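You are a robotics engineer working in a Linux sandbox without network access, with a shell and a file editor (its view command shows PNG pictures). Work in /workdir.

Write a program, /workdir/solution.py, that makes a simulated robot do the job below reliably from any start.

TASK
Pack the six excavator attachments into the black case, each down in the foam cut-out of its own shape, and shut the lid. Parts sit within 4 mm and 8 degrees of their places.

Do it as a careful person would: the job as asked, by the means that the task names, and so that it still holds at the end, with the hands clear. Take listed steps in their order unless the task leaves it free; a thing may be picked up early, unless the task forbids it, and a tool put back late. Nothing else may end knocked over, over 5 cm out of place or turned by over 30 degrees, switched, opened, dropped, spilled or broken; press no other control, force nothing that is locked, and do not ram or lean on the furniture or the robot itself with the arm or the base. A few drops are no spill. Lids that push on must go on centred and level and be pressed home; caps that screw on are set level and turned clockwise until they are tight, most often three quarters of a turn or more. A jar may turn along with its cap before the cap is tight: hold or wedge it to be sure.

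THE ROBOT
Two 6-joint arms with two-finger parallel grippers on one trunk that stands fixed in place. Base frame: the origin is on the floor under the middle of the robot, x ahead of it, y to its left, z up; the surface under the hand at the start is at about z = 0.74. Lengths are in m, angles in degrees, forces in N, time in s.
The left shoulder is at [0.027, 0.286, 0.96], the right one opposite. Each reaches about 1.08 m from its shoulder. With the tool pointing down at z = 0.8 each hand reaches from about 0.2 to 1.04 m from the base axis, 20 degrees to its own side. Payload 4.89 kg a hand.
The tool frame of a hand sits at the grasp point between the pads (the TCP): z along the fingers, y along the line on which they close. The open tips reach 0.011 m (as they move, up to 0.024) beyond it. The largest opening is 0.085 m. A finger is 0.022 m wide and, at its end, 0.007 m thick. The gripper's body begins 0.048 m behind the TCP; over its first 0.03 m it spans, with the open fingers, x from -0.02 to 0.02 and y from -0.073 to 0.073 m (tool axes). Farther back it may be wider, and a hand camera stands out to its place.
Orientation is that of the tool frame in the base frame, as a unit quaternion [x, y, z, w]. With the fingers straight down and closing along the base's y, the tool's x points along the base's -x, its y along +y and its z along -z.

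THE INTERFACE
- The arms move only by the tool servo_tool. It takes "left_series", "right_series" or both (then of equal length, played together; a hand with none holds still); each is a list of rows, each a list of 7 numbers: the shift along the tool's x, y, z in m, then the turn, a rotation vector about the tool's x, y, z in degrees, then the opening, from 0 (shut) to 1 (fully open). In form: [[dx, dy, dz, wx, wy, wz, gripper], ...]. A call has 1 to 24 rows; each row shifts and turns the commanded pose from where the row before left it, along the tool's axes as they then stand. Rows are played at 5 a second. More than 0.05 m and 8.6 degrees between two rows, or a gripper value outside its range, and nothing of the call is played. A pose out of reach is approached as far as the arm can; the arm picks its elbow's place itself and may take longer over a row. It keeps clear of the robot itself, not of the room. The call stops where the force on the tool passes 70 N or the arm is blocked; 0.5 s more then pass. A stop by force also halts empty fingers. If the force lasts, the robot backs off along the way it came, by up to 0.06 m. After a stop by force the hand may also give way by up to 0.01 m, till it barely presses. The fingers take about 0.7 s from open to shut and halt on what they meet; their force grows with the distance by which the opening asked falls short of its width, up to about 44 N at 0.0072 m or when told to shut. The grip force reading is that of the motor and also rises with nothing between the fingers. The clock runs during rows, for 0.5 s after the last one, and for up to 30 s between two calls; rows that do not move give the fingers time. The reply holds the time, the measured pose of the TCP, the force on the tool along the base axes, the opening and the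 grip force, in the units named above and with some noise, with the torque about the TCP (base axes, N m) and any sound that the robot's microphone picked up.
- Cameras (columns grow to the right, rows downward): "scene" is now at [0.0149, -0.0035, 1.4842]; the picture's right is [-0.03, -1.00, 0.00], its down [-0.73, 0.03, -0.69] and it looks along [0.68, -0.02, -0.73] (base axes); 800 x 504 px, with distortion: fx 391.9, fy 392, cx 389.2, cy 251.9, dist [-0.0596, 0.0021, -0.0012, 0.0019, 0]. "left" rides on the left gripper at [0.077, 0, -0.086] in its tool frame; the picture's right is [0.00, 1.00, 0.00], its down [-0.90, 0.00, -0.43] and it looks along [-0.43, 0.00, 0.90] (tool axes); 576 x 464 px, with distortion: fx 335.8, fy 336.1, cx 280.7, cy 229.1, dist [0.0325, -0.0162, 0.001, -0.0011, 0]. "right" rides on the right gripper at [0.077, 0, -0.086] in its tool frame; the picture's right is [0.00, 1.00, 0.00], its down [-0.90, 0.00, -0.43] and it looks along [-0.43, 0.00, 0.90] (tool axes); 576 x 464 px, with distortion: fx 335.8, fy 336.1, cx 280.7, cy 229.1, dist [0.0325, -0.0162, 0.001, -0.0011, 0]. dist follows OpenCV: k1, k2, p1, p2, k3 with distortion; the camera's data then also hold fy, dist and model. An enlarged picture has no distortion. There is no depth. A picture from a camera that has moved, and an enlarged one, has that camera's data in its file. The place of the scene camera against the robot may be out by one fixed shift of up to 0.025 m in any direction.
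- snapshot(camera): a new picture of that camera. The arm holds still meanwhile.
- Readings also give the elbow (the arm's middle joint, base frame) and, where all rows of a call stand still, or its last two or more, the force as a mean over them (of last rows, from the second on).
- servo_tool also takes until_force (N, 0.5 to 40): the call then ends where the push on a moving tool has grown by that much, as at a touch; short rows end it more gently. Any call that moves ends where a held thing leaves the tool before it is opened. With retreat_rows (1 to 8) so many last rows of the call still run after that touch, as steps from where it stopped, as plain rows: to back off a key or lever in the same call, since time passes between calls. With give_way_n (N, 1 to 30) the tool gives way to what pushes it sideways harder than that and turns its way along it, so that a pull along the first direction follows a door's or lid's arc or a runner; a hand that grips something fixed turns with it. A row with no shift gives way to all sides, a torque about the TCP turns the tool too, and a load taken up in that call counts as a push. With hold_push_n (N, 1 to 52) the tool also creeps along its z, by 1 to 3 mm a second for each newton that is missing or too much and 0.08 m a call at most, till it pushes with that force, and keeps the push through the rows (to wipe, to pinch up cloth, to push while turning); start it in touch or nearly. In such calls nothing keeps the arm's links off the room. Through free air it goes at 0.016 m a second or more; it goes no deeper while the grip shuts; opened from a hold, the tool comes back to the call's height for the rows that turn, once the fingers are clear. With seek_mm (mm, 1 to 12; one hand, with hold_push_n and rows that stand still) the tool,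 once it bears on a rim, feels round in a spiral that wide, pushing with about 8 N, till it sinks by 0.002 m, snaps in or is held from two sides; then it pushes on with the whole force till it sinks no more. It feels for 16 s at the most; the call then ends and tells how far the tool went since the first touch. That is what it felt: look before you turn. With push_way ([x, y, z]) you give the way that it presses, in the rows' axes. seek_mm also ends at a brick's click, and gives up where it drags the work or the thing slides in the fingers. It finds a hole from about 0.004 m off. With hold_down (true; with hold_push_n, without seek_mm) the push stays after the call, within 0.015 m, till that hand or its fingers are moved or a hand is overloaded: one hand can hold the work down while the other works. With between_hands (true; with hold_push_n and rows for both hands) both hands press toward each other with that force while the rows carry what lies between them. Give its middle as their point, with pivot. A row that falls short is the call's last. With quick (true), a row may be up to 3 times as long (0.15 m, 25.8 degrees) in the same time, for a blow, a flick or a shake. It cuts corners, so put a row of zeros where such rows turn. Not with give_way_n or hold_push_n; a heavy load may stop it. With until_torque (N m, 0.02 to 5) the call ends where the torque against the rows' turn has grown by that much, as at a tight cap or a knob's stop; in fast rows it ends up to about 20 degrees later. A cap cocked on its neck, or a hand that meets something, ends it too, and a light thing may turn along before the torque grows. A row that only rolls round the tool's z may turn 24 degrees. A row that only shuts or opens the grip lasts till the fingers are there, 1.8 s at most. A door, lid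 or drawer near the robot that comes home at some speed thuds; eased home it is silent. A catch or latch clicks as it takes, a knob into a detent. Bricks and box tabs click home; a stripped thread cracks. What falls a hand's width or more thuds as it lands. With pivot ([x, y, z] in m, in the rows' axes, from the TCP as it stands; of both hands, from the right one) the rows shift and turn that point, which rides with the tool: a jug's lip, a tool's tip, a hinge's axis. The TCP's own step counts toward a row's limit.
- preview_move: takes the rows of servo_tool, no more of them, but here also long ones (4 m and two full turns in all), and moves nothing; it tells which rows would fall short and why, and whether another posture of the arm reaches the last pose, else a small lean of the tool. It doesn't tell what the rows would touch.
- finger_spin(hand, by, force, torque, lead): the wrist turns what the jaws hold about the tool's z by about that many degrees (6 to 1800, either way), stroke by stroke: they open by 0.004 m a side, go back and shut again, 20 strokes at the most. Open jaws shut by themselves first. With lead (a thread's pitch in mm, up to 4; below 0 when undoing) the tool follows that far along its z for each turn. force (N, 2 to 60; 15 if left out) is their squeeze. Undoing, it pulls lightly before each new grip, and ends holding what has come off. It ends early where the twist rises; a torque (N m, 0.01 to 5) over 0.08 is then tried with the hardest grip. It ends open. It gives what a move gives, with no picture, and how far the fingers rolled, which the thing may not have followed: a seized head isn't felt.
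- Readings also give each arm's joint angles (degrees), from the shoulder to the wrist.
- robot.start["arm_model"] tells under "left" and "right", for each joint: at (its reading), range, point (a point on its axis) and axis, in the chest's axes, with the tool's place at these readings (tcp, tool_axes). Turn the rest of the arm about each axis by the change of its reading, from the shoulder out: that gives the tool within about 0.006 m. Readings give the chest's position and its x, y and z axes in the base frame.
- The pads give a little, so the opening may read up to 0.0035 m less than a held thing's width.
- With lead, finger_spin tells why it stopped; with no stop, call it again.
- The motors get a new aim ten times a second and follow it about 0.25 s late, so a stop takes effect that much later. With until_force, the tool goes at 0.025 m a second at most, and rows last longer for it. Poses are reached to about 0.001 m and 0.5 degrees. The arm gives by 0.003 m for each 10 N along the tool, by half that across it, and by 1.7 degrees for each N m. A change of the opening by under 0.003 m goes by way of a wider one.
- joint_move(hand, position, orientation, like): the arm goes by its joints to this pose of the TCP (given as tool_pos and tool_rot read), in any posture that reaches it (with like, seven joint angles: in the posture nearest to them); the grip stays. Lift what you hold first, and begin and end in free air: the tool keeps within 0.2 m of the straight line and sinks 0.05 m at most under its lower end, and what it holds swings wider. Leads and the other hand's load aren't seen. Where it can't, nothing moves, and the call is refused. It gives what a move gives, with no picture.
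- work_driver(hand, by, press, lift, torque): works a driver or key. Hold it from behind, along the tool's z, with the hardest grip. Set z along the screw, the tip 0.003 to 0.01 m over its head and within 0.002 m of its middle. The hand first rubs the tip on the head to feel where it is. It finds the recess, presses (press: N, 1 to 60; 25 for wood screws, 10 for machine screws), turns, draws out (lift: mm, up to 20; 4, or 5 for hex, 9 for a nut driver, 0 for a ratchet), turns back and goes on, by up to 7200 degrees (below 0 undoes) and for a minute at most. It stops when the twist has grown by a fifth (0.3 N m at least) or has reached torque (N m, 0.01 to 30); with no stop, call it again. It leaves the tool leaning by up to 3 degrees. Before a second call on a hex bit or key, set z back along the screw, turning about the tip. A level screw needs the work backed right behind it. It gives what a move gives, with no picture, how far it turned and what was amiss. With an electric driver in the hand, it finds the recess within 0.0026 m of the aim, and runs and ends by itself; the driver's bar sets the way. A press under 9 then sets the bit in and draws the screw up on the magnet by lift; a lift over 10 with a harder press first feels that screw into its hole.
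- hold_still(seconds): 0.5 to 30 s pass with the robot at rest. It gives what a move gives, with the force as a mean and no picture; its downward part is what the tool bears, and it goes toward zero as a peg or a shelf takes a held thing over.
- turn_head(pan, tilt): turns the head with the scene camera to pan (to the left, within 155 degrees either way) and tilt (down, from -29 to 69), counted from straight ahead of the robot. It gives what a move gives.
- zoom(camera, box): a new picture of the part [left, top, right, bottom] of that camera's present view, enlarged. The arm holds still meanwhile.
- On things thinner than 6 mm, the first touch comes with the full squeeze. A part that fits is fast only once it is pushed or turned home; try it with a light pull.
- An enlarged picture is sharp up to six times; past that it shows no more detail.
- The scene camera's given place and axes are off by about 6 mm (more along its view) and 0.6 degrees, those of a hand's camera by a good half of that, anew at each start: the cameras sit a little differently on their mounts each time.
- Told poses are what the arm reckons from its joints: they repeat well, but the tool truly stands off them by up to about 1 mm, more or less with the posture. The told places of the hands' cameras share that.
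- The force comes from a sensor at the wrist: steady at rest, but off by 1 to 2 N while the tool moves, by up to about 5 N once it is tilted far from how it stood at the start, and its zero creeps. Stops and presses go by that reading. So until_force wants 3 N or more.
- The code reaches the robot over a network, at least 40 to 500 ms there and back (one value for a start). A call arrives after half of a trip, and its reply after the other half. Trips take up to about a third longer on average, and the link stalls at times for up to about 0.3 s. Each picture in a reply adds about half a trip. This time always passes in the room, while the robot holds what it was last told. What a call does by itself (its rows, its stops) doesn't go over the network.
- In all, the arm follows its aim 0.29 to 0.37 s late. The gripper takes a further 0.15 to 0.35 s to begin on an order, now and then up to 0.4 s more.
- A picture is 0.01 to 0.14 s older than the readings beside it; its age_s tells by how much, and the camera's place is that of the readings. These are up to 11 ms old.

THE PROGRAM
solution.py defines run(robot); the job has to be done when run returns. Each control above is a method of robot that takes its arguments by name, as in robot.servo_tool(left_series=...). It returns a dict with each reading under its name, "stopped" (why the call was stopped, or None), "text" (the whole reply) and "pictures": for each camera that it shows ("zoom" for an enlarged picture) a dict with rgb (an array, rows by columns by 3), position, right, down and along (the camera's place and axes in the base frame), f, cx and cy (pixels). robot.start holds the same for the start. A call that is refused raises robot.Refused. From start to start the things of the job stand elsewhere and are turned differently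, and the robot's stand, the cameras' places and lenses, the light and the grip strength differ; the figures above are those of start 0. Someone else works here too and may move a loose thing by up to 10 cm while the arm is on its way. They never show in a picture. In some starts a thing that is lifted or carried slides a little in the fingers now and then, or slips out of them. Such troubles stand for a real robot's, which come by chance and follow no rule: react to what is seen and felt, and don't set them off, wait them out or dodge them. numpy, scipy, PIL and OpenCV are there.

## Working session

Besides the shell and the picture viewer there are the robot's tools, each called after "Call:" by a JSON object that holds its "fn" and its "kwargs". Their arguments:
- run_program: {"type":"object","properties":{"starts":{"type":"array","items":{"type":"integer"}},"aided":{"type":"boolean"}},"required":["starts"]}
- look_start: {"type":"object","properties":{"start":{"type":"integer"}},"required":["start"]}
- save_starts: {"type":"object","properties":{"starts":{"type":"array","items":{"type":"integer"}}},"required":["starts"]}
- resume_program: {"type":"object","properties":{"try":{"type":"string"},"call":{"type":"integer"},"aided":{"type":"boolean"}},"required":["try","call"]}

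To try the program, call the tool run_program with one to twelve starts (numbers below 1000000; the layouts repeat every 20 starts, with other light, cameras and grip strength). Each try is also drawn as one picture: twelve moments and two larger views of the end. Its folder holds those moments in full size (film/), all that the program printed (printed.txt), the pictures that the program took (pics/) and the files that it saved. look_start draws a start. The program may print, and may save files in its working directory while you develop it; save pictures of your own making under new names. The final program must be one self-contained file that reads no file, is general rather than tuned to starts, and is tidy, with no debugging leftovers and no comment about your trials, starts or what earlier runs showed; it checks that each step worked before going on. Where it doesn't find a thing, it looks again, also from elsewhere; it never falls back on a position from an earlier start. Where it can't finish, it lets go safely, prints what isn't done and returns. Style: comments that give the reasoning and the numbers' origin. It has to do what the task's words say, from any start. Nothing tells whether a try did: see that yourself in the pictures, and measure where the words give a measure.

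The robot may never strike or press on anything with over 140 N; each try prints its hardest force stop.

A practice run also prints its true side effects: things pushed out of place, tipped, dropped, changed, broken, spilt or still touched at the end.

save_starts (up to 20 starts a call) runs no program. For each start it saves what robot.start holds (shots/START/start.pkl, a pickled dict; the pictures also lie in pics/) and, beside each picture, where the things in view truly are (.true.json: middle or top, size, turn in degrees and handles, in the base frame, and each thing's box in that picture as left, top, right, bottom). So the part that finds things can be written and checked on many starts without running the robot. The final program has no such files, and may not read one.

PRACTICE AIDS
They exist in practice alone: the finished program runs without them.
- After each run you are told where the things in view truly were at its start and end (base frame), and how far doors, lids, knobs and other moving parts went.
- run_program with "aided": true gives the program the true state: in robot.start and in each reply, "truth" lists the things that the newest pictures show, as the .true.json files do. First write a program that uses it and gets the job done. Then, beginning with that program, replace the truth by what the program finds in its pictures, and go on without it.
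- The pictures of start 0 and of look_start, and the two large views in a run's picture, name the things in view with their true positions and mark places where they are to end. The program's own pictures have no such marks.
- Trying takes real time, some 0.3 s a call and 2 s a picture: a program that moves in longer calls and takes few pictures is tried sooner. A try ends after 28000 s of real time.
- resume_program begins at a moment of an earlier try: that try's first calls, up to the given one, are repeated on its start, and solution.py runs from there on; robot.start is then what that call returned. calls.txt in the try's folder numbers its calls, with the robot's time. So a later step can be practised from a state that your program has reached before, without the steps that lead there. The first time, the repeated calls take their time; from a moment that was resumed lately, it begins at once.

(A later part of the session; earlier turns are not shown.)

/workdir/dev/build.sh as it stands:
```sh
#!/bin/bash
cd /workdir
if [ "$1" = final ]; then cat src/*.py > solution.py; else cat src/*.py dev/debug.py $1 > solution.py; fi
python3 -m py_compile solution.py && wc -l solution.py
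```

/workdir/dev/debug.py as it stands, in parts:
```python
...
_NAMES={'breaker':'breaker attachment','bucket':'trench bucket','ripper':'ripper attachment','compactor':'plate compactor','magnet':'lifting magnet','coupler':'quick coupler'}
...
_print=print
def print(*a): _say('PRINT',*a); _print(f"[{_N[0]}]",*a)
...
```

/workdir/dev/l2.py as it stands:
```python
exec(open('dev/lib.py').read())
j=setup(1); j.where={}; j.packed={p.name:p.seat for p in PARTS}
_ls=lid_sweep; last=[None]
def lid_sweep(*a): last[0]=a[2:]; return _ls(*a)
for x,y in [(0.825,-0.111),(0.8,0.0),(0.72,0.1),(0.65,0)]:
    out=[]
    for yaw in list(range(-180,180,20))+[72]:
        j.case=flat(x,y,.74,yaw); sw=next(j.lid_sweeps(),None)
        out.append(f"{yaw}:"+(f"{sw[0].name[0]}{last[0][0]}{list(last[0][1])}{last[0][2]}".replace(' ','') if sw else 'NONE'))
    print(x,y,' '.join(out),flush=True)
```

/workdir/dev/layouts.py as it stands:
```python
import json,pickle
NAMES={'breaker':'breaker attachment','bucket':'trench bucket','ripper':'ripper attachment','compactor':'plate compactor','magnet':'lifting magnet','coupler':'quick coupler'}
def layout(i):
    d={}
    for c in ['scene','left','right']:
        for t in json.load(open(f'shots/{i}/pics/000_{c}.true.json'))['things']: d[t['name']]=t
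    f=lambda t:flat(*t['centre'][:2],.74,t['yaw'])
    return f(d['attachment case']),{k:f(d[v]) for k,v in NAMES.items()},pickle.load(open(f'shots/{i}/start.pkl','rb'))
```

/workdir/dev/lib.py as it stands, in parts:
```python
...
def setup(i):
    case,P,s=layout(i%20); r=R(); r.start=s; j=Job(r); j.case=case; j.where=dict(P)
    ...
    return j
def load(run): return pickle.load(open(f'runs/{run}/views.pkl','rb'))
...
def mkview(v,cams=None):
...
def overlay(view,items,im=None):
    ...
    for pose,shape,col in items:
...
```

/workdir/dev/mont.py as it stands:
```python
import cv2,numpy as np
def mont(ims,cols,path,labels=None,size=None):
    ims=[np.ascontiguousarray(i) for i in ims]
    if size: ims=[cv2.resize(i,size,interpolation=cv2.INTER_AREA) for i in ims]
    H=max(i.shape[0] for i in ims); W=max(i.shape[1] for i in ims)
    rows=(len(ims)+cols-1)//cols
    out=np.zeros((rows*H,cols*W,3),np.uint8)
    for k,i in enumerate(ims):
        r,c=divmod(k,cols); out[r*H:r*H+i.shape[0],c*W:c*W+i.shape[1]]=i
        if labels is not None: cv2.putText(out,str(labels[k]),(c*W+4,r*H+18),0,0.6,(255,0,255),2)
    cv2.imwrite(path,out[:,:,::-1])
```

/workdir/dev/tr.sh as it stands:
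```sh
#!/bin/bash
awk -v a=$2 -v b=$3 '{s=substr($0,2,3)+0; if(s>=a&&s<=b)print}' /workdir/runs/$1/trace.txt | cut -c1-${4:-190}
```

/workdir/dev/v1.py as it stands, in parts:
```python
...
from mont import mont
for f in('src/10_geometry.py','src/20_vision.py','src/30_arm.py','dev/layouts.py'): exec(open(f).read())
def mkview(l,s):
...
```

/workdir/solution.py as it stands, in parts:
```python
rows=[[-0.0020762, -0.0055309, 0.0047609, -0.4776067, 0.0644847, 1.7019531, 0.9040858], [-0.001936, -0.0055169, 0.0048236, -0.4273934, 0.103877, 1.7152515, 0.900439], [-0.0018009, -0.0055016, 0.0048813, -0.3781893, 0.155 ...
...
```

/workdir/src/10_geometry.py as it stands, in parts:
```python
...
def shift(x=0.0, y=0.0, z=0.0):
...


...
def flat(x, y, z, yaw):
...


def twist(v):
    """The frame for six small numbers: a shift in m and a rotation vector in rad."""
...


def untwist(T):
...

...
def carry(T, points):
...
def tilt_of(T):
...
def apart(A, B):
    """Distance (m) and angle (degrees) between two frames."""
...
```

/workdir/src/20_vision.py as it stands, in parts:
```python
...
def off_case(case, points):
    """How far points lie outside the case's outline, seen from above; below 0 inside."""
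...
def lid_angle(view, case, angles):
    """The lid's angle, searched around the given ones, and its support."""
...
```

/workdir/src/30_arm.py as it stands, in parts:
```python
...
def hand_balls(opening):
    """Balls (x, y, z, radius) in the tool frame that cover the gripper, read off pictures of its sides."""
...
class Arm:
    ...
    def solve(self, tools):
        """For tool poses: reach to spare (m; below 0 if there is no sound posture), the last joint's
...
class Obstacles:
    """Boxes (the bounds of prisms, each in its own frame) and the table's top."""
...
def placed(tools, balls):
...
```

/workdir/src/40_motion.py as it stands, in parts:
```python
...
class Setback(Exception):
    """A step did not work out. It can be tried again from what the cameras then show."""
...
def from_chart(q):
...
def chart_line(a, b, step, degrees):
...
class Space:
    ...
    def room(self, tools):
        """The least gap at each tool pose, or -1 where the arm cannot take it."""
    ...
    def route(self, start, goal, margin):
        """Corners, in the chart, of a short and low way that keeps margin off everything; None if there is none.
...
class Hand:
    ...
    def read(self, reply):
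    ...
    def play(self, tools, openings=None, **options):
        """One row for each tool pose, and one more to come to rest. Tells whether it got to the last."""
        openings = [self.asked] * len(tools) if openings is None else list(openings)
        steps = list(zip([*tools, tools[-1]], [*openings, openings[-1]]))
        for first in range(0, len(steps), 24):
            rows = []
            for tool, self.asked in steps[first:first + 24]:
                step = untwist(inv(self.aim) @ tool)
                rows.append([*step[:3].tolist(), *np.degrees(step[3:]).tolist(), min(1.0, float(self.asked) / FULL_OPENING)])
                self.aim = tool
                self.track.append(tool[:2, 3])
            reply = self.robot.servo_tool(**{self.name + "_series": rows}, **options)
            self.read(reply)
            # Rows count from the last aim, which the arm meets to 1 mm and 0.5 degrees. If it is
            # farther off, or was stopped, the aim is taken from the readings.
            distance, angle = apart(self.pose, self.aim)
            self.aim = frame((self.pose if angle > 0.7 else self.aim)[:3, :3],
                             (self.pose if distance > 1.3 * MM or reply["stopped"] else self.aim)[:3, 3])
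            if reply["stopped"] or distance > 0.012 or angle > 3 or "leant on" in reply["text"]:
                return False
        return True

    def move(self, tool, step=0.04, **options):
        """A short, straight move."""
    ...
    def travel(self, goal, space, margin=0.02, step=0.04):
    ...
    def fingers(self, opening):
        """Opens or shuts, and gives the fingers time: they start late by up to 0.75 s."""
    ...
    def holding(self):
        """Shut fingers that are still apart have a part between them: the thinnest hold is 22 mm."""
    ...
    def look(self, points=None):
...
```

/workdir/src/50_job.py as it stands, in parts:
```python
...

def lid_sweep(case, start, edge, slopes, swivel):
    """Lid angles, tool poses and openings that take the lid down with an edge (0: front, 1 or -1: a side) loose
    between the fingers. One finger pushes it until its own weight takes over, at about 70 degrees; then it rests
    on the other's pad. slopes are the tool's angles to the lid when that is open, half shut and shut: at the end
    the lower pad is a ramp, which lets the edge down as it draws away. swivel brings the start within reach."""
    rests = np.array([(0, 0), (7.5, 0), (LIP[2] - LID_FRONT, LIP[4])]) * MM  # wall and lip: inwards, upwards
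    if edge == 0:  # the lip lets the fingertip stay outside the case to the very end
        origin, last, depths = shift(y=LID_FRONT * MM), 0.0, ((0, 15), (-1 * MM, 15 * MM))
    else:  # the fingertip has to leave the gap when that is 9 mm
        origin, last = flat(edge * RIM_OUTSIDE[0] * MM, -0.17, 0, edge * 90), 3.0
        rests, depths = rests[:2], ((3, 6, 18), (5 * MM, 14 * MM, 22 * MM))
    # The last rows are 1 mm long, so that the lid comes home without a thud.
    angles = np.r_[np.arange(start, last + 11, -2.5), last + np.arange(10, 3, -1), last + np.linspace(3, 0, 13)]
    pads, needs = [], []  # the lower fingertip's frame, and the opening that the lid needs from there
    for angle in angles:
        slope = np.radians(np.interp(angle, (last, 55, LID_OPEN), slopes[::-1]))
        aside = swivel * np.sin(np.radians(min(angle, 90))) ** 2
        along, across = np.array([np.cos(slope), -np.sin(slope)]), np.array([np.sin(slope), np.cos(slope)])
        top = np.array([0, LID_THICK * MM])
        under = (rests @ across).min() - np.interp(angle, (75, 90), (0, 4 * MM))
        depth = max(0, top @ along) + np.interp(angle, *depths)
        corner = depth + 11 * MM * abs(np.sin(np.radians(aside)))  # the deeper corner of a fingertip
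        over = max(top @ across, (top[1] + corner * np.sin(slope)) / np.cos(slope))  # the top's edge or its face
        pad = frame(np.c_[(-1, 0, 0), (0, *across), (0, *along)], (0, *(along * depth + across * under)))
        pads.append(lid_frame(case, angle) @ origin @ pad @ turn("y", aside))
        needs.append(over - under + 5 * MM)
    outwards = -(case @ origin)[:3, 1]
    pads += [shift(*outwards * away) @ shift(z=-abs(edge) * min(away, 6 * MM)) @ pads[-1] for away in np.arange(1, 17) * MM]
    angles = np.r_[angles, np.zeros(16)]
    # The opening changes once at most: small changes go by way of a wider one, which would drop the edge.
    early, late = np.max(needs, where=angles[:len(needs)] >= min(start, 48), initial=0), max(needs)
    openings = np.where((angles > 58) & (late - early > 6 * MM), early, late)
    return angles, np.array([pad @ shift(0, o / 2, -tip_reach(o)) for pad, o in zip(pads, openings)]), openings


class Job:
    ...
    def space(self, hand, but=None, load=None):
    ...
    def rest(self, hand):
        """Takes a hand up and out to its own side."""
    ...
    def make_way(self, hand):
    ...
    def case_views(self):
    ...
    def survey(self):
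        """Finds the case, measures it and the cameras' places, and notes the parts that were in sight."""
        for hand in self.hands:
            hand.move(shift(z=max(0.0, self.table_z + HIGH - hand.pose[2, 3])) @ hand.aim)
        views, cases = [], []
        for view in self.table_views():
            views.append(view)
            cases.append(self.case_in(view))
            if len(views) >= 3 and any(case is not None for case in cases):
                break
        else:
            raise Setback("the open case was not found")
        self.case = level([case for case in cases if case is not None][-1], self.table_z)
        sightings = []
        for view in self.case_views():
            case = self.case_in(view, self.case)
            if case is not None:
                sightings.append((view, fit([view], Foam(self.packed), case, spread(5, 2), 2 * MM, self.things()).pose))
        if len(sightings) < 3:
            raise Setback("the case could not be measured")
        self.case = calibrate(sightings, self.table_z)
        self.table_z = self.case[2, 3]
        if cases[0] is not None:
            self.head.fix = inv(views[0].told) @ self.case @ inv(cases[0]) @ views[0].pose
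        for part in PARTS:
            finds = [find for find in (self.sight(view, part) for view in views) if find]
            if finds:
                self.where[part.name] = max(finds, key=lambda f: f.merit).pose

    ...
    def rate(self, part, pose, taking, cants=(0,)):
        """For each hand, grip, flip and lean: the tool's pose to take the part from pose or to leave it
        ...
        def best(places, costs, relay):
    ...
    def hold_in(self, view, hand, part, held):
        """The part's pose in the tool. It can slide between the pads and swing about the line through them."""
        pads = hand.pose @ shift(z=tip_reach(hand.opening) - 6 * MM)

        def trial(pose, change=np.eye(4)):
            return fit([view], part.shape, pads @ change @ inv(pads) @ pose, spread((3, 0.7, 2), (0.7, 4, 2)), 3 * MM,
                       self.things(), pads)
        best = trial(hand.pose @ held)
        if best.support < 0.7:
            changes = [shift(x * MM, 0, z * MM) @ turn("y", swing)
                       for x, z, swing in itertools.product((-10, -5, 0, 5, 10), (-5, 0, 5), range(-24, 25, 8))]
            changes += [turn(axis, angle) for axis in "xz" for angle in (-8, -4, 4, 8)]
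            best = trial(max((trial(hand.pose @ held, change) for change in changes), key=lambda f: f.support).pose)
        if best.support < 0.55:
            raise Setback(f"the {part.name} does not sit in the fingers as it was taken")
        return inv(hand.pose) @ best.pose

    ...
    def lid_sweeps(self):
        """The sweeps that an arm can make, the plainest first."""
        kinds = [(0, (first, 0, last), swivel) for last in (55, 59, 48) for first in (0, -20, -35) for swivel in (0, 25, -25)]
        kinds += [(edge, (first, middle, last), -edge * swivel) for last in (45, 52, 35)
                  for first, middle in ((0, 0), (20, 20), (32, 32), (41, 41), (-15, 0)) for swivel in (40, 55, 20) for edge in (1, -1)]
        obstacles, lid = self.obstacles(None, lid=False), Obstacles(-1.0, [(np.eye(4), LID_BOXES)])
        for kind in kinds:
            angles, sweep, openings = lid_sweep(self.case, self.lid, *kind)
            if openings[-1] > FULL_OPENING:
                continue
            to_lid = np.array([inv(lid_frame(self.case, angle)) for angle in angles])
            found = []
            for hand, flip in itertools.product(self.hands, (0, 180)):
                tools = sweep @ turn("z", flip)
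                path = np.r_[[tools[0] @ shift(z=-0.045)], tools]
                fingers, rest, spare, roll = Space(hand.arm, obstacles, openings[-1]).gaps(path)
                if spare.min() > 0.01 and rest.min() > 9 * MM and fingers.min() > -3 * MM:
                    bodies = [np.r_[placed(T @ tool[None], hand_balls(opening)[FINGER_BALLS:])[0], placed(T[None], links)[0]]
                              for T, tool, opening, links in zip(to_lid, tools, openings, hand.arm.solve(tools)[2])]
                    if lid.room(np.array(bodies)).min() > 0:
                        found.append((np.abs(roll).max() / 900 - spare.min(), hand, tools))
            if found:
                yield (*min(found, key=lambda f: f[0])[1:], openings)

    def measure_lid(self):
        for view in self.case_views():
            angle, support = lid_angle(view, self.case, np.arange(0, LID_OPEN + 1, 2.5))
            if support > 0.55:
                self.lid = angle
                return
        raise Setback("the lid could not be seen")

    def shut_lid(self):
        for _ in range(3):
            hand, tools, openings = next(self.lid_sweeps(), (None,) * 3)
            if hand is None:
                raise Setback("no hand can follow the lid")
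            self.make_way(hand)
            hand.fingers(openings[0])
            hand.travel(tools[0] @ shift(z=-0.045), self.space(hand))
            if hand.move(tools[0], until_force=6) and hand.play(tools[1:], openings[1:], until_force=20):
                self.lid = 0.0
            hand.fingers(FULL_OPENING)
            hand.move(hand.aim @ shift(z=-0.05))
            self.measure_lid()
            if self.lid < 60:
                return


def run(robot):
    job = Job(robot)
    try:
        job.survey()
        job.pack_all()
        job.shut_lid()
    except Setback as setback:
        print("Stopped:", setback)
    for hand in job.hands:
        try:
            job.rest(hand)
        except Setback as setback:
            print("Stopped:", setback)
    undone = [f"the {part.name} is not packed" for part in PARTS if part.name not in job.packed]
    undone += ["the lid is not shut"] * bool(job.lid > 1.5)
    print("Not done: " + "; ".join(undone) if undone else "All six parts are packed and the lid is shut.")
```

```bash
cd /workdir && cat > tmp/d.py <<'EOF'
exec(open('dev/lib.py').read())
def distractors(i):
    d={}
    for c in ['scene','left','right']:
        for t in json.load(open(f'shots/{i}/pics/000_{c}.true.json'))['things']: d[t['name']]=t
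    return {k:t for k,t in d.items() if k not in NAMES.values() and 'case' not in k}
for i in range(20):
    j=setup(i); D=distractors(i); ymax=max(v[1,3] for v in j.where.values())
    groups=[(flat(*t['centre'],t.get('yaw',0)),[box(*[s*x*500 for x in t['size'] for s in(-1,1)])]) for t in D.values() if 'size' in t]
    ob=Obstacles(0,groups) if groups else None; worst=(1,None)
    for part in PARTS:
        if j.where[part.name][1,3]<0: continue
        picks,c=j.rate(part,j.where[part.name],True)
        n=len(picks)//2; picks,c=picks[:n],c[:n]
        for T,k in zip(picks,c):
            if k<c.min()+6 and ob:
                g=min(ob.room(j.hands[0].arm.solve(T[None])[2],.2).min(),ob.room(placed(T[None],hand_balls(.06)),.2).min())
                if g<worst[0]: worst=(round(g,3),part.name,round(180-tilt_of(T)))
    print(i,round(ymax,2),worst,{k[:14]:(t['centre'][:2],t['foot_top_z'][1]) for k,t in D.items() if 'size' in t and t['foot_top_z'][1]>.82},'miny',min([t['centre'][1] for t in D.values()],default=None))
EOF
python3 tmp/d.py | sed 's/np.float64//g'
```

```text
0 0.28 (1, None) {} miny None
1 0.17 (1, None) {} miny None
2 0.33 ((0.128), 'coupler', 30) {'cross screwdri': ([0.76, 0.564], 0.936)} miny 0.564
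3 0.49 ((0.042), 'coupler', 30) {'cross screwdri': ([0.66, 0.664], 0.936)} miny 0.664
4 0.19 (1, None) {} miny None
5 0.44 ((0.065), 'coupler', 30) {'cross screwdri': ([0.76, 0.664], 0.936), 'electric cross': ([0.759, 0.748], 0.966)} miny 0.664
6 0.35 (1, None) {} miny None
7 0.35 (1, None) {} miny None
8 0.47 (1, None) {} miny None
9 0.51 ((0.054), 'coupler', 30) {'cross screwdri': ([0.76, 0.714], 0.936)} miny 0.714
10 0.41 ((0.048), 'breaker', 30) {'cross screwdri': ([0.76, 0.614], 0.936)} miny 0.614
11 0.44 (1, None) {} miny None
12 0.4 (1, None) {} miny None
13 0.41 (1, None) {} miny None
14 0.38 (1, None) {} miny None
15 0.28 (1, None) {} miny None
16 0.42 (1, None) {} miny None
17 0.45 (1, None) {} miny None
18 0.26 (1, None) {} miny None
19 0.31 (1, None) {} miny None
```

```bash
cd /workdir && python3 - <<'EOF'
p='src/40_motion.py'; s=open(p).read()
s=s.replace('''                step = untwist(inv(self.aim) @ tool)
                rows.append([*step[:3].tolist(), *np.degrees(step[3:]).tolist(), min(1.0, float(self.asked) / FULL_OPENING)])
                self.aim = tool
''','''                step = untwist(inv(self.aim) @ tool)
                # What passes a row's limits (50 mm, 8.6 degrees) is left to the next row.
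                step /= max(1, np.linalg.norm(step[:3]) / 0.0495, np.linalg.norm(step[3:]) / np.radians(8.5))
                rows.append([*step[:3].tolist(), *np.degrees(step[3:]).tolist(), min(1.0, float(self.asked) / FULL_OPENING)])
                self.aim = self.aim @ twist(step)
''')
open(p,'w').write(s)
p='src/50_job.py'; s=open(p).read()
s=s.replace('''        if len(sightings) < 3:
''','''        # If the case was moved meanwhile, only the later pictures count.
        sightings = [(view, pose) for view, pose in sightings if apart(pose, sightings[-1][1])[0] < 0.02]
        if len(sightings) < 3:
''')
s=s.replace('''                yield (*min(found, key=lambda f: f[0])[1:], openings)
''','''                yield (*min(found, key=lambda f: f[0])[1:], openings, angles)
''')
a=s.index('    def measure_lid(')
s=s[:a]+'''    def measure_lid(self):
        for view in self.case_views():
            angle, support = lid_angle(view, self.case, np.arange(0, LID_OPEN + 1, 2.5))
            if support > 0.55:
                self.lid = angle
                return
        raise Setback("the lid could not be seen")

    def shut_lid(self):
        if self.lid > 60:  # lower than that it sinks by itself
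            hand, tools, openings, angles = next(self.lid_sweeps(), (None,) * 4)
            if hand is None:
                raise Setback("no hand can follow the lid")
            self.make_way(hand)
            hand.fingers(openings[0])
            hand.travel(tools[0] @ shift(z=-0.045), self.space(hand))
            if hand.move(tools[0], until_force=6):
                hand.play(tools[1:], openings[1:], until_force=20)
            reached = angles[np.argmin([apart(hand.pose, tool)[0] for tool in tools])]
            self.lid = reached if reached > 65 else 0.0
            hand.fingers(FULL_OPENING)
            hand.move(hand.aim @ shift(z=-0.05))
        self.measure_lid()
        if self.lid > 1.0:  # 4 mm at the front edge
            raise Setback(f"the lid stands {self.lid:.0f} degrees open")


def attempt(step, tries=3):
    """Whether a step works within a few tries."""
    for _ in range(tries):
        try:
            step()
            return True
        except Setback as setback:
            print("Setback:", setback)
    return False


def run(robot):
    job = Job(robot)
    done = attempt(job.survey) and attempt(job.pack_all, 1) and attempt(job.shut_lid)
    for hand in job.hands:
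        attempt(lambda: job.rest(hand))
    if done:
        print("All six parts are packed and the lid is shut.")
    else:
        print("Not done:", *(f"the {part.name} is not packed;" for part in PARTS if part.name not in job.packed),
              "the lid is not shut.")
'''
open(p,'w').write(s)
EOF
cat > dev/lidonly.py <<'EOF'


def _run(robot):
    job=Job(robot); job.survey(); n=len(_TXT)
    _ls=lid_sweep; last=[None]
    def ls(*a): last[0]=a[2:]; return _ls(*a)
    globals()['lid_sweep']=ls
    _print(attempt(job.shut_lid),round(job.lid,2),last[0],[l[:12]+l[-20:] for l in _TXT[n:] if 'heard' in l or 'stopped' in l])
    _print([l[l.index(' F ')+3:l.index(' op')] for l in _TXT[n:] if 'uf 20' in l])
    for h in job.hands: job.rest(h)
EOF
dev/build.sh dev/lidonly.py
```

```text
1840 solution.py
```

Call:
{"fn": "run_program", "kwargs": {"starts": [1,0,2,5,12,4], "aided": true}}

```text
start 1: the program ran to its end; ended at 125 s after 40 calls; force stops 0; side effects: none; picture: runs/013_start1/film.png
truly, at the start (base frame, m): attachment case middle [0.825, -0.111, 0.756], turned 72.0 degrees; breaker attachment middle [0.843, 0.172, 0.756], turned -138.0 degrees; trench bucket middle [0.795, -0.383, 0.757], turned 121.0 degrees; ripper attachment middle [0.633, -0.405, 0.756], turned 12.0 degrees; plate compactor middle [0.916, -0.471, 0.763], turned -34.0 degrees; lifting magnet middle [0.615, 0.056, 0.762], turned -145.0 degrees; quick coupler middle [0.688, 0.159, 0.756], turned 82.0 degrees; attachment case lid middle [0.677, -0.064, 0.874], turned to 100.0 degrees (shut 0.0, open 100.0)
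truly, at the end (base frame, m): attachment case middle [0.825, -0.111, 0.756], turned 72.0 degrees; breaker attachment middle [0.843, 0.172, 0.756], turned -138.0 degrees; trench bucket middle [0.795, -0.383, 0.757], turned 121.0 degrees; ripper attachment middle [0.633, -0.405, 0.756], turned 12.0 degrees; plate compactor middle [0.916, -0.471, 0.763], turned -34.0 degrees; lifting magnet middle [0.615, 0.056, 0.762], turned -145.0 degrees; quick coupler middle [0.688, 0.159, 0.756], turned 82.0 degrees; relief valve middle [0.62, 0.556, 0.767], turned -90.0 degrees; pressure gauge middle [0.62, 0.602, 0.766], turned -90.0 degrees; blue elbow middle [0.615, 0.514, 0.766], turned -90.0 degrees; red elbow middle [0.615, 0.646, 0.766], turned -90.0 degrees; fitting block middle [0.62, 0.58, 0.751], turned -90.0 degrees
truly, parts that move: attachment case lid turns from 0 (shut) to 100 (open) degrees: 100 at the start, -0 to 100 on the way, -0 at the end; way bar (green end pushed in: it drives in; red: o slides from -5 (shut) to 5 (open) mm: 5 at the start, 5 to 5 on the way, 5 at the end
True -0.01 (-1, (32, 32, 45), 40) ["[ 33  105.6]0.1  ['heard: thud']"]
['[1.1, -1.9, 0.6]', '[0.4, -0.8, -0.1]', '[0.8, 0.2, 1.9]']
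real 147 cpu 16

start 0: the program ran to its end; ended at 200 s after 63 calls; force stops 0; side effects: none; picture: runs/013_start0/film.png
truly, at the start (base frame, m): attachment case middle [0.805, -0.058, 0.756], turned 0.0 degrees; breaker attachment middle [0.778, 0.246, 0.756], turned 75.0 degrees; trench bucket middle [0.799, -0.251, 0.757], turned 126.0 degrees; ripper attachment middle [0.56, -0.097, 0.756], turned 175.0 degrees; plate compactor middle [0.654, -0.376, 0.763], turned 134.0 degrees; lifting magnet middle [0.679, 0.134, 0.762], turned 49.0 degrees; quick coupler middle [0.562, 0.28, 0.756], turned 0.0 degrees; attachment case lid middle [0.805, 0.098, 0.874], turned to 100.0 degrees (shut 0.0, open 100.0)
truly, at the end (base frame, m): attachment case middle [0.805, -0.057, 0.756], turned 0.0 degrees; breaker attachment middle [0.778, 0.246, 0.756], turned 75.0 degrees; trench bucket middle [0.797, -0.256, 0.757], turned 131.0 degrees; ripper attachment middle [0.56, -0.097, 0.756], turned 175.0 degrees; plate compactor middle [0.654, -0.376, 0.763], turned 134.0 degrees; lifting magnet middle [0.679, 0.134, 0.762], turned 49.0 degrees; quick coupler middle [0.562, 0.28, 0.756], turned 0.0 degrees; blue elbow middle [0.565, 0.614, 0.766], turned -90.0 degrees; relief valve middle [0.57, 0.656, 0.767], turned -90.0 degrees; pressure gauge middle [0.57, 0.702, 0.766], turned -90.0 degrees; electric cross screwdriver middle [0.759, 0.698, 0.899], turned -90.0 degrees; fitting block middle [0.57, 0.68, 0.751], turned -90.0 degrees; cross screwdriver middle [0.76, 0.614, 0.841], turned -90.0 degrees; red elbow middle [0.565, 0.746, 0.766], turned -90.0 degrees
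truly, parts that move: attachment case lid turns from 0 (shut) to 100 (open) degrees: 100 at the start, -0 to 100 on the way, -0 at the end
[36] Setback: the lid stands 103 degrees open
[49] Setback: the lid stands 103 degrees open
True -0.14 (0, (0, 0, 55), -25) []
['[-0.8, -1.0, -0.1]', '[-0.8, -1.5, -1.6]', '[-0.6, -0.9, 0.3]', '[-0.1, -0.2, 0.3]', '[-0.7, -3.9, 1.2]', '[-1.5, -0.6, 0.2]', '[-0.7, 0.3, 0.3]', '[-0.1, 0.0, 0.1]', '[-0.8, -3.1, 1.2]', '[-0.7, -0.3, 0.3]', '[-0.4, -0.4, 0.2]']
real 233 cpu 17

start 2: the program ran to its end; ended at 112 s after 36 calls; force stops 0; side effects: none; picture: runs/013_start2/film.png
truly, at the start (base frame, m): attachment case middle [0.761, -0.056, 0.756], turned 171.0 degrees; breaker attachment middle [0.594, 0.173, 0.756], turned -63.0 degrees; trench bucket middle [0.766, -0.291, 0.757], turned -126.0 degrees; ripper attachment middle [0.552, -0.269, 0.756], turned -163.0 degrees; plate compactor middle [0.638, -0.402, 0.763], turned 35.0 degrees; lifting magnet middle [0.532, 0.331, 0.762], turned 0.0 degrees; quick coupler middle [0.716, 0.197, 0.756], turned 134.0 degrees; attachment case lid middle [0.737, -0.21, 0.874], turned to 100.0 degrees (shut 0.0, open 100.0); cross screwdriver middle [0.76, 0.564, 0.841], turned -90.0 degrees
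truly, at the end (base frame, m): attachment case middle [0.761, -0.056, 0.756], turned 171.0 degrees; breaker attachment middle [0.594, 0.173, 0.756], turned -63.0 degrees; trench bucket middle [0.766, -0.291, 0.757], turned -126.0 degrees; ripper attachment middle [0.552, -0.269, 0.756], turned -163.0 degrees; plate compactor middle [0.638, -0.402, 0.763], turned 35.0 degrees; lifting magnet middle [0.532, 0.331, 0.762], turned 0.0 degrees; quick coupler middle [0.716, 0.197, 0.756], turned 134.0 degrees; blue elbow middle [0.565, 0.564, 0.766], turned -90.0 degrees; relief valve middle [0.57, 0.606, 0.767], turned -90.0 degrees; pressure gauge middle [0.57, 0.652, 0.766], turned -90.0 degrees; electric cross screwdriver middle [0.759, 0.648, 0.899], turned -90.0 degrees; red elbow middle [0.565, 0.696, 0.766], turned -90.0 degrees; fitting block middle [0.57, 0.63, 0.751], turned -90.0 degrees; cross screwdriver middle [0.76, 0.564, 0.841], turned -90.0 degrees
truly, parts that move: attachment case lid turns from 0 (shut) to 100 (open) degrees: 100 at the start, -0 to 100 on the way, -0 at the end; way bar (green end pushed in: it drives in; red: o slides from -5 (shut) to 5 (open) mm: 5 at the start, 5 to 5 on the way, 5 at the end
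True 0.07 (0, (0, 0, 55), 25) []
['[0.1, 0.2, -1.5]', '[0.6, -0.2, -2.5]', '[0.4, -1.0, -1.6]']
real 137 cpu 15

start 5: the program ran to its end; ended at 175 s after 57 calls; force stops 0; side effects: none; picture: runs/013_start5/film.png
truly, at the start (base frame, m): attachment case middle [0.786, 0.117, 0.756], turned -80.0 degrees; breaker attachment middle [0.612, 0.33, 0.756], turned 2.0 degrees; trench bucket middle [0.57, -0.241, 0.757], turned 73.0 degrees; ripper attachment middle [0.733, -0.197, 0.756], turned 36.0 degrees; plate compactor middle [0.672, -0.332, 0.763], turned -129.0 degrees; lifting magnet middle [0.585, -0.033, 0.762], turned -25.0 degrees; quick coupler middle [0.711, 0.441, 0.756], turned -51.0 degrees; cross screwdriver middle [0.76, 0.664, 0.841], turned -90.0 degrees; attachment case lid middle [0.939, 0.144, 0.874], turned to 100.0 degrees (shut 0.0, open 100.0); blue elbow middle [0.565, 0.664, 0.766], turned -90.0 degrees; electric cross screwdriver middle [0.759, 0.748, 0.899], turned -90.0 degrees; relief valve middle [0.57, 0.706, 0.767], turned -90.0 degrees; tool block middle [0.76, 0.705, 0.775], turned -90.0 degrees; way bar (green end pushed in: it drives in; red: o middle [0.754, 0.748, 0.848], slid to 0.005 (shut -0.005, open 0.005)
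truly, at the end (base frame, m): attachment case middle [0.786, 0.117, 0.756], turned -80.0 degrees; breaker attachment middle [0.612, 0.33, 0.756], turned 2.0 degrees; trench bucket middle [0.57, -0.241, 0.757], turned 73.0 degrees; ripper attachment middle [0.733, -0.197, 0.756], turned 36.0 degrees; plate compactor middle [0.672, -0.332, 0.763], turned -129.0 degrees; lifting magnet middle [0.585, -0.033, 0.762], turned -25.0 degrees; quick coupler middle [0.711, 0.441, 0.756], turned -51.0 degrees; blue elbow middle [0.565, 0.664, 0.766], turned -90.0 degrees; relief valve middle [0.57, 0.706, 0.767], turned -90.0 degrees; pressure gauge middle [0.57, 0.752, 0.766], turned -90.0 degrees
truly, parts that move: attachment case lid turns from 0 (shut) to 100 (open) degrees: 100 at the start, -0 to 100 on the way, -0 at the end; way bar (green end pushed in: it drives in; red: o slides from -5 (shut) to 5 (open) mm: 5 at the start, 5 to 5 on the way, 5 at the end
[34] Setback: the lid stands 78 degrees open
[45] Setback: the lid stands 78 degrees open
[56] Setback: the lid stands 78 degrees open
False 77.63 (0, (0, 0, 55), 0) []
['[-0.1, -0.6, -2.6]', '[-1.0, -0.4, -3.7]', '[0.2, -0.3, -2.0]', '[0.2, 0.1, -1.7]', '[0.7, 0.3, 0.5]', '[-0.2, 0.2, -2.2]', '[0.1, 0.0, -1.5]', '[-0.3, 1.9, 0.6]', '[0.3, -0.2, -2.3]']
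real 207 cpu 16

start 12: the program ran to its end; ended at 100 s after 33 calls; force stops 0; side effects: none; picture: runs/013_start12/film.png
truly, at the start (base frame, m): attachment case middle [0.741, 0.119, 0.756], turned -92.0 degrees; breaker attachment middle [0.782, 0.381, 0.756], turned -80.0 degrees; trench bucket middle [0.815, -0.152, 0.757], turned -81.0 degrees; ripper attachment middle [0.609, -0.137, 0.756], turned -59.0 degrees; plate compactor middle [0.759, -0.284, 0.763], turned 97.0 degrees; lifting magnet middle [0.595, 0.34, 0.762], turned 47.0 degrees; quick coupler middle [0.689, 0.397, 0.756], turned -124.0 degrees; attachment case lid middle [0.896, 0.112, 0.874], turned to 100.0 degrees (shut 0.0, open 100.0)
truly, at the end (base frame, m): attachment case middle [0.741, 0.119, 0.756], turned -92.0 degrees; breaker attachment middle [0.782, 0.381, 0.756], turned -80.0 degrees; trench bucket middle [0.815, -0.152, 0.757], turned -81.0 degrees; ripper attachment middle [0.609, -0.137, 0.756], turned -59.0 degrees; plate compactor middle [0.759, -0.284, 0.763], turned 97.0 degrees; lifting magnet middle [0.595, 0.34, 0.762], turned 47.0 degrees; quick coupler middle [0.689, 0.397, 0.756], turned -124.0 degrees
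truly, parts that move: attachment case lid turns from 0 (shut) to 100 (open) degrees: 100 at the start, -0 to 100 on the way, -0 at the end
True 0.06 (0, (-20, 0, 55), 0) []
['[-0.7, 0.3, -1.1]', '[-1.5, 0.4, -2.3]', '[0.0, 0.2, -0.9]']
real 121 cpu 13

start 4: the program ran to its end; ended at 114 s after 38 calls; force stops 0; side effects: none; picture: runs/013_start4/film.png
truly, at the start (base frame, m): attachment case middle [0.758, -0.147, 0.756], turned 12.0 degrees; breaker attachment middle [0.617, 0.181, 0.756], turned -95.0 degrees; trench bucket middle [0.727, -0.418, 0.757], turned -102.0 degrees; ripper attachment middle [0.529, -0.285, 0.756], turned -102.0 degrees; plate compactor middle [0.504, -0.472, 0.763], turned -121.0 degrees; lifting magnet middle [0.491, 0.186, 0.762], turned -37.0 degrees; quick coupler middle [0.71, 0.117, 0.756], turned 2.0 degrees; attachment case lid middle [0.725, 0.005, 0.874], turned to 100.0 degrees (shut 0.0, open 100.0)
truly, at the end (base frame, m): attachment case middle [0.758, -0.147, 0.756], turned 12.0 degrees; breaker attachment middle [0.617, 0.181, 0.756], turned -95.0 degrees; trench bucket middle [0.727, -0.418, 0.757], turned -102.0 degrees; ripper attachment middle [0.529, -0.285, 0.756], turned -102.0 degrees; plate compactor middle [0.504, -0.472, 0.763], turned -121.0 degrees; lifting magnet middle [0.491, 0.186, 0.762], turned -37.0 degrees; quick coupler middle [0.71, 0.117, 0.756], turned 2.0 degrees; electric cross screwdriver middle [0.709, 0.598, 0.899], turned -90.0 degrees; relief valve middle [0.52, 0.556, 0.767], turned -90.0 degrees; pressure gauge middle [0.52, 0.602, 0.766], turned -90.0 degrees; blue elbow middle [0.515, 0.514, 0.766], turned -90.0 degrees; red elbow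 middle [0.515, 0.646, 0.766], turned -90.0 degrees; cross screwdriver middle [0.71, 0.514, 0.841], turned -90.0 degrees; fitting block middle [0.52, 0.58, 0.751], turned -90.0 degrees; way bar (green end pushed in: it drives in; red: o middle [0.704, 0.598, 0.848], slid to 0.005 (shut -0.005, open 0.005); bracket screw middle [0.6, 0.59, 0.76], turned -90.0 degrees
truly, parts that move: attachment case lid turns from 0 (shut) to 100 (open) degrees: 100 at the start, -0 to 100 on the way, -0 at the end; way bar (green end pushed in: it drives in; red: o slides from -5 (shut) to 5 (open) mm: 5 at the start, 5 to 5 on the way, 5 at the end; electric cross screwdriver shaft turns from 0 (shut) to 360 (open) degrees: 0 at the start, 0 to 0 on the way, 0 at the end
True 0.07 (0, (0, 0, 55), 0) ["[ 33  100.3]0.1  ['heard: thud']"]
['[0.0, -1.9, -0.3]', '[-0.1, -2.3, -1.5]', '[-0.5, -0.7, -0.2]']
real 139 cpu 14
```

```bash
cd /workdir && dev/tr.sh 013_start1 29 38 160; dev/tr.sh 013_start4 29 36 160; cat > tmp/v.py <<'EOF'
exec(open('dev/lib.py').read())
ims=[]
for run in ('013_start0','013_start5','013_start1','013_start2','013_start4','013_start12'):
    d=load(run); vs=[v for v in d['views'] if any(f[0]=='lid' for f in v['fits'])]
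    for v in vs[:1]:
        fs=[f for f in v['fits'] if f[0]=='lid']; ang=lambda T:round(np.degrees(np.arctan2(*(inv(v['case'])@T)[1:3,2])))
        print(run,len(vs),[(ang(f[2]),round(f[3],2),f[4]) for f in sorted(fs,key=lambda f:-f[3])[:5]],[(ang(f[2]),round(f[3],2),f[4]) for f in fs[:2]],v['truth'].get('attachment case lid',{}).get('now'))
        view=mkview(v); best=max(fs,key=lambda f:f[3])
        ims.append(overlay(view,[(best[2],LID,(255,0,0)),(fs[0][2],LID,(0,255,255))]))
mont(ims,3,'tmp/v.png',size=(500,400))
EOF
python3 tmp/v.py | sed 's/np.float64//g'
```

```text
[ 29   81.8]    servo right 13 uf None pos [0.601, -0.2001, 0.97] F [-1.0, -1.7, -0.1] op 0.0751 0.1  
[ 30   84.8]    servo right 3 uf 6 pos [0.6316, -0.1797, 0.9446] F [-0.4, -1.8, -0.3] op 0.0751 0.0  
[ 31   93.3]    servo right 24 uf 20 pos [0.7952, -0.2308, 0.9036] F [1.1, -1.9, 0.6] op 0.0755 1.2  
[ 32  100.1]    servo right 24 uf 20 pos [0.8409, -0.2511, 0.815] F [0.4, -0.8, -0.1] op 0.0755 1.1  
[ 33  105.6]    servo right 23 uf 20 pos [0.8359, -0.2697, 0.8085] F [0.8, 0.2, 1.9] op 0.0751 0.1  ['heard: thud']
[ 34  107.8]    servo right 4 uf None pos [0.836, -0.2697, 0.8085] F [0.6, 0.0, 1.7] op 0.0853 0.1  
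[ 35  109.3]    servo right 3 uf None pos [0.8229, -0.3026, 0.8438] F [0.7, 0.1, 1.4] op 0.0853 0.1  
[ 36  111.4]    servo right 3 uf None pos [0.8295, -0.24, 0.9105] F [0.4, -0.5, 1.5] op 0.0853 0.0  
[ 37  117.2]    servo right 24 uf None pos [0.836, -0.1326, 0.9532] F [-0.3, 0.3, 0.5] op 0.0853 0.0  
[ 38  119.1]    servo right 4 uf None pos [0.8373, -0.1185, 0.9588] F [-0.2, 0.4, -0.2] op 0.0853 0.1  
[ 29   74.9]    servo right 18 uf None pos [0.7225, 0.0212, 1.0293] F [0.0, -0.5, 0.1] op 0.0463 0.0  
[ 30   77.6]    servo right 3 uf 6 pos [0.7245, 0.0133, 0.9856] F [-0.4, -0.1, 0.3] op 0.046 0.0  
[ 31   87.2]    servo right 24 uf 20 pos [0.7638, -0.1712, 0.9308] F [0.0, -1.9, -0.3] op 0.0744 0.6  
[ 32   94.7]    servo right 24 uf 20 pos [0.7762, -0.2311, 0.8088] F [-0.1, -2.3, -1.5] op 0.0744 1.3  
[ 33  100.3]    servo right 24 uf 20 pos [0.78, -0.2491, 0.8045] F [-0.5, -0.7, -0.2] op 0.0744 0.1  ['heard: thud']
[ 34  102.2]    servo right 4 uf None pos [0.78, -0.2491, 0.8045] F [-0.1, -0.6, -0.1] op 0.0853 0.0  
[ 35  103.6]    servo right 3 uf None pos [0.7862, -0.276, 0.8456] F [-0.2, -1.0, -0.4] op 0.0853 0.1  
[ 36  109.0]    servo right 23 uf None pos [0.7734, -0.1564, 0.9584] F [-0.7, -0.7, -0.3] op 0.0853 0.1  
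013_start0 3 [(103, (0.8), 126), (100, (0.8), 126), (0, (0.79), 278), (0, (0.79), 278), (0, (0.79), 278)] [(0, (0.79), 278), (0, (0.79), 278)] -0.0
013_start5 3 [(78, (1.0), 71), (80, (1.0), 71), (83, (1.0), 71), (85, (1.0), 71), (76, (0.89), 90)] [(0, (0.86), 220), (0, (0.86), 220)] -0.0
013_start1 1 [(0, (0.88), 307), (0, (0.88), 307), (0, (0.88), 307), (4, (0.57), 341), (4, (0.57), 341)] [(0, (0.88), 307), (0, (0.88), 307)] -0.0
013_start2 1 [(0, (0.94), 293), (0, (0.94), 293), (0, (0.94), 293), (0, (0.94), 293), (2, (0.76), 296)] [(0, (0.94), 293), (0, (0.94), 293)] -0.0
013_start4 1 [(0, (0.79), 300), (0, (0.78), 300), (0, (0.78), 300), (10, (0.54), 411), (10, (0.51), 337)] [(0, (0.79), 300), (0, (0.78), 300)] -0.0
013_start12 1 [(0, (0.95), 224), (0, (0.95), 224), (0, (0.95), 224), (67, (0.88), 154), (87, (0.87), 113)] [(0, (0.95), 224), (0, (0.95), 224)] -0.0
```

View /workdir/tmp/v.png

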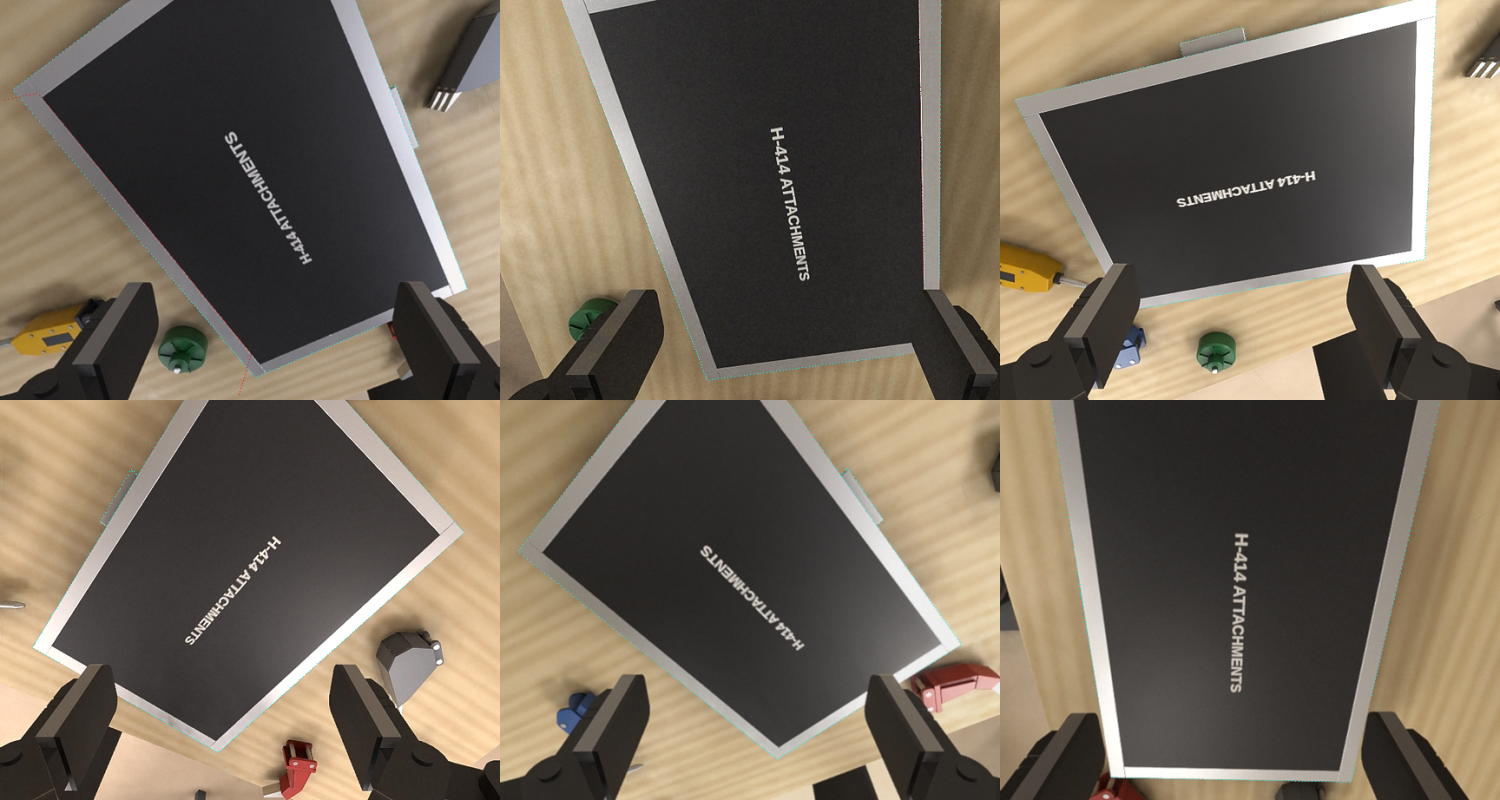

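```bash
cd /workdir && python3 - <<'EOF'
p='src/50_job.py'; s=open(p).read()
s=s.replace('''    if edge == 0:  # the lip lets the fingertip stay outside the case to the very end
        origin, last, depths = shift(y=LID_FRONT * MM), 0.0, ((0, 15), (-1 * MM, 15 * MM))
    else:  # the fingertip has to leave the gap when that is 9 mm
        origin, last = flat(edge * RIM_OUTSIDE[0] * MM, -0.17, 0, edge * 90), 3.0
''','''    if edge == 0:  # the lip lets the fingertip stay outside the case, and go on 4 mm past the end
        origin, last, depths = shift(y=LID_FRONT * MM), -1.1, ((3, 16), (-1 * MM, 15 * MM))
    else:  # the fingertip has to leave the gap when that is 7 mm
        origin, last = flat(edge * RIM_OUTSIDE[0] * MM, -0.17, 0, edge * 90), 2.4
''')
s=s.replace("needs.append(over - under + 5 * MM)","needs.append(over - under + 6 * MM)")
s=s.replace("angles = np.r_[angles, np.zeros(16)]","angles = np.r_[angles, np.zeros(16)].clip(0)")
open(p,'w').write(s)
p='src/20_vision.py'; s=open(p).read()
s=s.replace('''               key=lambda f: f.support)
    lid = inv(case)''','''               key=lambda f: f.support ** 2 * f.seen)  # one edge alone would fit at many angles
    lid = inv(case)''')
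open(p,'w').write(s)
EOF
python3 dev/l2.py | cut -c1-900; cat dev/dropdata.py
```

```text
0.825 -0.111 -180:r1[0,0,45]-40 -160:r0[0,0,55]0 -140:r0[0,0,55]25 -120:r0[-20,0,55]25 -100:r0[-35,0,55]0 -80:r0[-35,0,55]25 -60:l0[-35,0,55]-25 -40:r0[-35,0,55]0 -20:r0[-20,0,55]-25 0:r0[0,0,55]-25 20:r0[0,0,55]-25 40:r-1[20,20,45]40 60:r-1[20,20,45]40 80:l1[32,32,45]-40 100:l1[32,32,45]-40 120:l1[20,20,45]-40 140:l1[0,0,45]-40 160:l0[-20,0,55]25 72:r-1[32,32,45]40
0.8 0.0 -180:l0[-20,0,55]25 -160:l0[-35,0,55]25 -140:r0[0,0,55]25 -120:r0[-20,0,55]25 -100:r0[-35,0,55]25 -80:l0[-35,0,55]-25 -60:l0[-20,0,55]-25 -40:l0[0,0,55]-25 -20:r0[-35,0,55]-25 0:r0[-20,0,55]-25 20:r0[0,0,55]-25 40:r-1[0,0,45]40 60:r-1[20,20,45]40 80:l1[32,32,45]-40 100:l1[32,32,45]-40 120:l1[20,20,45]-40 140:l1[0,0,45]-40 160:l0[0,0,55]25 72:r-1[32,32,45]40
0.72 0.1 -180:l0[0,0,55]0 -160:l0[0,0,55]25 -140:r0[0,0,55]25 -120:r0[0,0,55]25 -100:l0[-20,0,55]0 -80:l0[0,0,55]-25 -60:l0[0,0,55]-25 -40:l0[0,0,55]0 -20:l0[0,0,55]0 0:l0[0,0,55]0 20:r0[0,0,55]-25 40:r0[0,0,55]-25 60:l1[20,20,45]-40 80:r-1[32,32,45]40 100:r-1[32,32,45]40 120:l0[0,0,55]0 140:l0[0,0,55]0 160:l0[0,0,55]0 72:l1[20,20,45]-40
0.65 0 -180:r0[0,0,55]0 -160:r0[0,0,55]0 -140:r0[0,0,55]0 -120:r0[0,0,55]0 -100:r0[0,0,55]25 -80:l0[0,0,55]-25 -60:l0[0,0,55]0 -40:l0[0,0,55]0 -20:l0[0,0,55]0 0:l0[0,0,55]0 20:r0[0,0,55]0 40:r0[0,0,55]0 60:r0[0,0,55]0 80:r0[0,0,59]0 100:l0[0,0,59]0 120:l0[0,0,55]0 140:l0[0,0,55]0 160:l0[0,0,55]0 72:r0[0,0,55]0

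def _collect(robot):
    job=Job(robot); job.survey()
    rng=np.random.default_rng(int(job.case[0,3]*1e6))
    if job.lost(): job.search()
    order=[PARTS[k] for k in rng.permutation(6)]
    extra=[]
    th=job.things
    job.things=lambda but=None: th(but)+extra
    for n,part in enumerate(order):
        try:
            if n==0 and part.name!='bucket': job.pack(part); continue
            move=job.take(part); hand=move.hand
            hand.move(shift(z=.02)@hand.aim,.01)
            space=job.space(hand,load=(move.held,part.shape))
            for _ in range(300):
                p=rng.uniform(-1,1,2)*(.185,.14)
                if p[1]>.06 or (part.name!='bucket' and abs(p[0])<.135 and abs(p[1])<.09 and rng.random()<.8): continue
                goal=job.case@flat(*p,rng.uniform(.044,.056),yaw_of(inv(job.case)@move.place@move.held)+rng.uniform(-50,50))
                if space.room(goal@inv(move.held))[0]>.011 and all(apart(goal,e[0])[0]>.1 for e in extra): break
            else: goal=shift(z=.04)@move.pick@move.held
            hand.travel(goal@inv(move.held),space,.011,.04)
            hand.fingers(hand.opening+.014); hand.move(shift(z=.04)@hand.aim)
            hand.look(); _VIEWS[-1]['drop']=part.name
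            t=_TRUTH[_NAMES[part.name]]
            _print(part.name,np.round(p*1000),'->',np.round(carry(inv(job.case),t['centre'])*1000),t['yaw'],t['tilt'])
            extra.append((flat(*t['centre'][:2],.74,0),Shape([box(-30,30,-30,30,0,(t['centre'][2]-.74)*1000+25)],1.)))
        except Setback as s:
            _print('setback',s)
            for h in job.hands:
                if h.asked==0: h.fingers(h.opening+.01); h.move(shift(z=.04)@h.aim)
    extra[:]=[(a,Shape([box(-30,30,-30,30,0,80)],1.)) for a,_ in extra]
    for v in job.all_case_views(): _VIEWS[-1]['drop']='all'
    for h in job.hands: job.rest(h)
    job.head_view(); _VIEWS[-1]['drop']='all'
_run=_collect
```

```bash
cd /workdir && cat > dev/inject.py <<'EOF'


# drops some parts in mid carry, near or over the case
_RNG=[None]; _LEFT=[3]; _DONE=Counter()
_bring=Job.bring
def bring(self,hand,part,held,goal):
    if _RNG[0] is None: _RNG[0]=np.random.default_rng(int(self.case[0,3]*1e8))
    rng=_RNG[0]
    if _LEFT[0] and not _DONE[part.name] and off_case(self.case,goal[:3,3])<0 and rng.random()<.65:
        space=self.space(hand,load=(held,part.shape))
        tools=np.array([shift(z=lift)@goal@inv(held) for lift in np.arange(0.026,0.08,0.004)])
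        corners=space.route(hand.aim,tools[np.argmax(np.minimum(space.room(tools),0.013))],0.013)
        q=np.vstack([chart_line(a,b,.003,1)[1:] for a,b in zip(corners,corners[1:])]); T=from_chart(q)
        off=off_case(self.case,(T@held)[:,:3,3]); w=(off<.025)*np.where(off>-.02,3.,1.)
        k=rng.choice(len(T),p=w/w.sum())
        hand.play(T[list(range(7,k,8))+[k]])
        if hand.holding():
            _LEFT[0]-=1; _DONE[part.name]+=1
            hand.fingers(hand.opening+.016); hand.move(shift(z=.03)@hand.aim); hand.fingers(0.); hand.look(); t=_TRUTH.get(_NAMES[part.name])
            _VIEWS[-1]['drop']=part.name
            print('DROP',part.name,np.round(carry(inv(self.case),(T[k]@held)[:3,3])*1000),'->',np.round(carry(inv(self.case),t['centre'])*1000),'tilt',t['tilt'])
        raise Setback('stopped')
    return _bring(self,hand,part,held,goal)
Job.bring=bring
EOF
dev/build.sh dev/inject.py
```

```text
1854 solution.py
```

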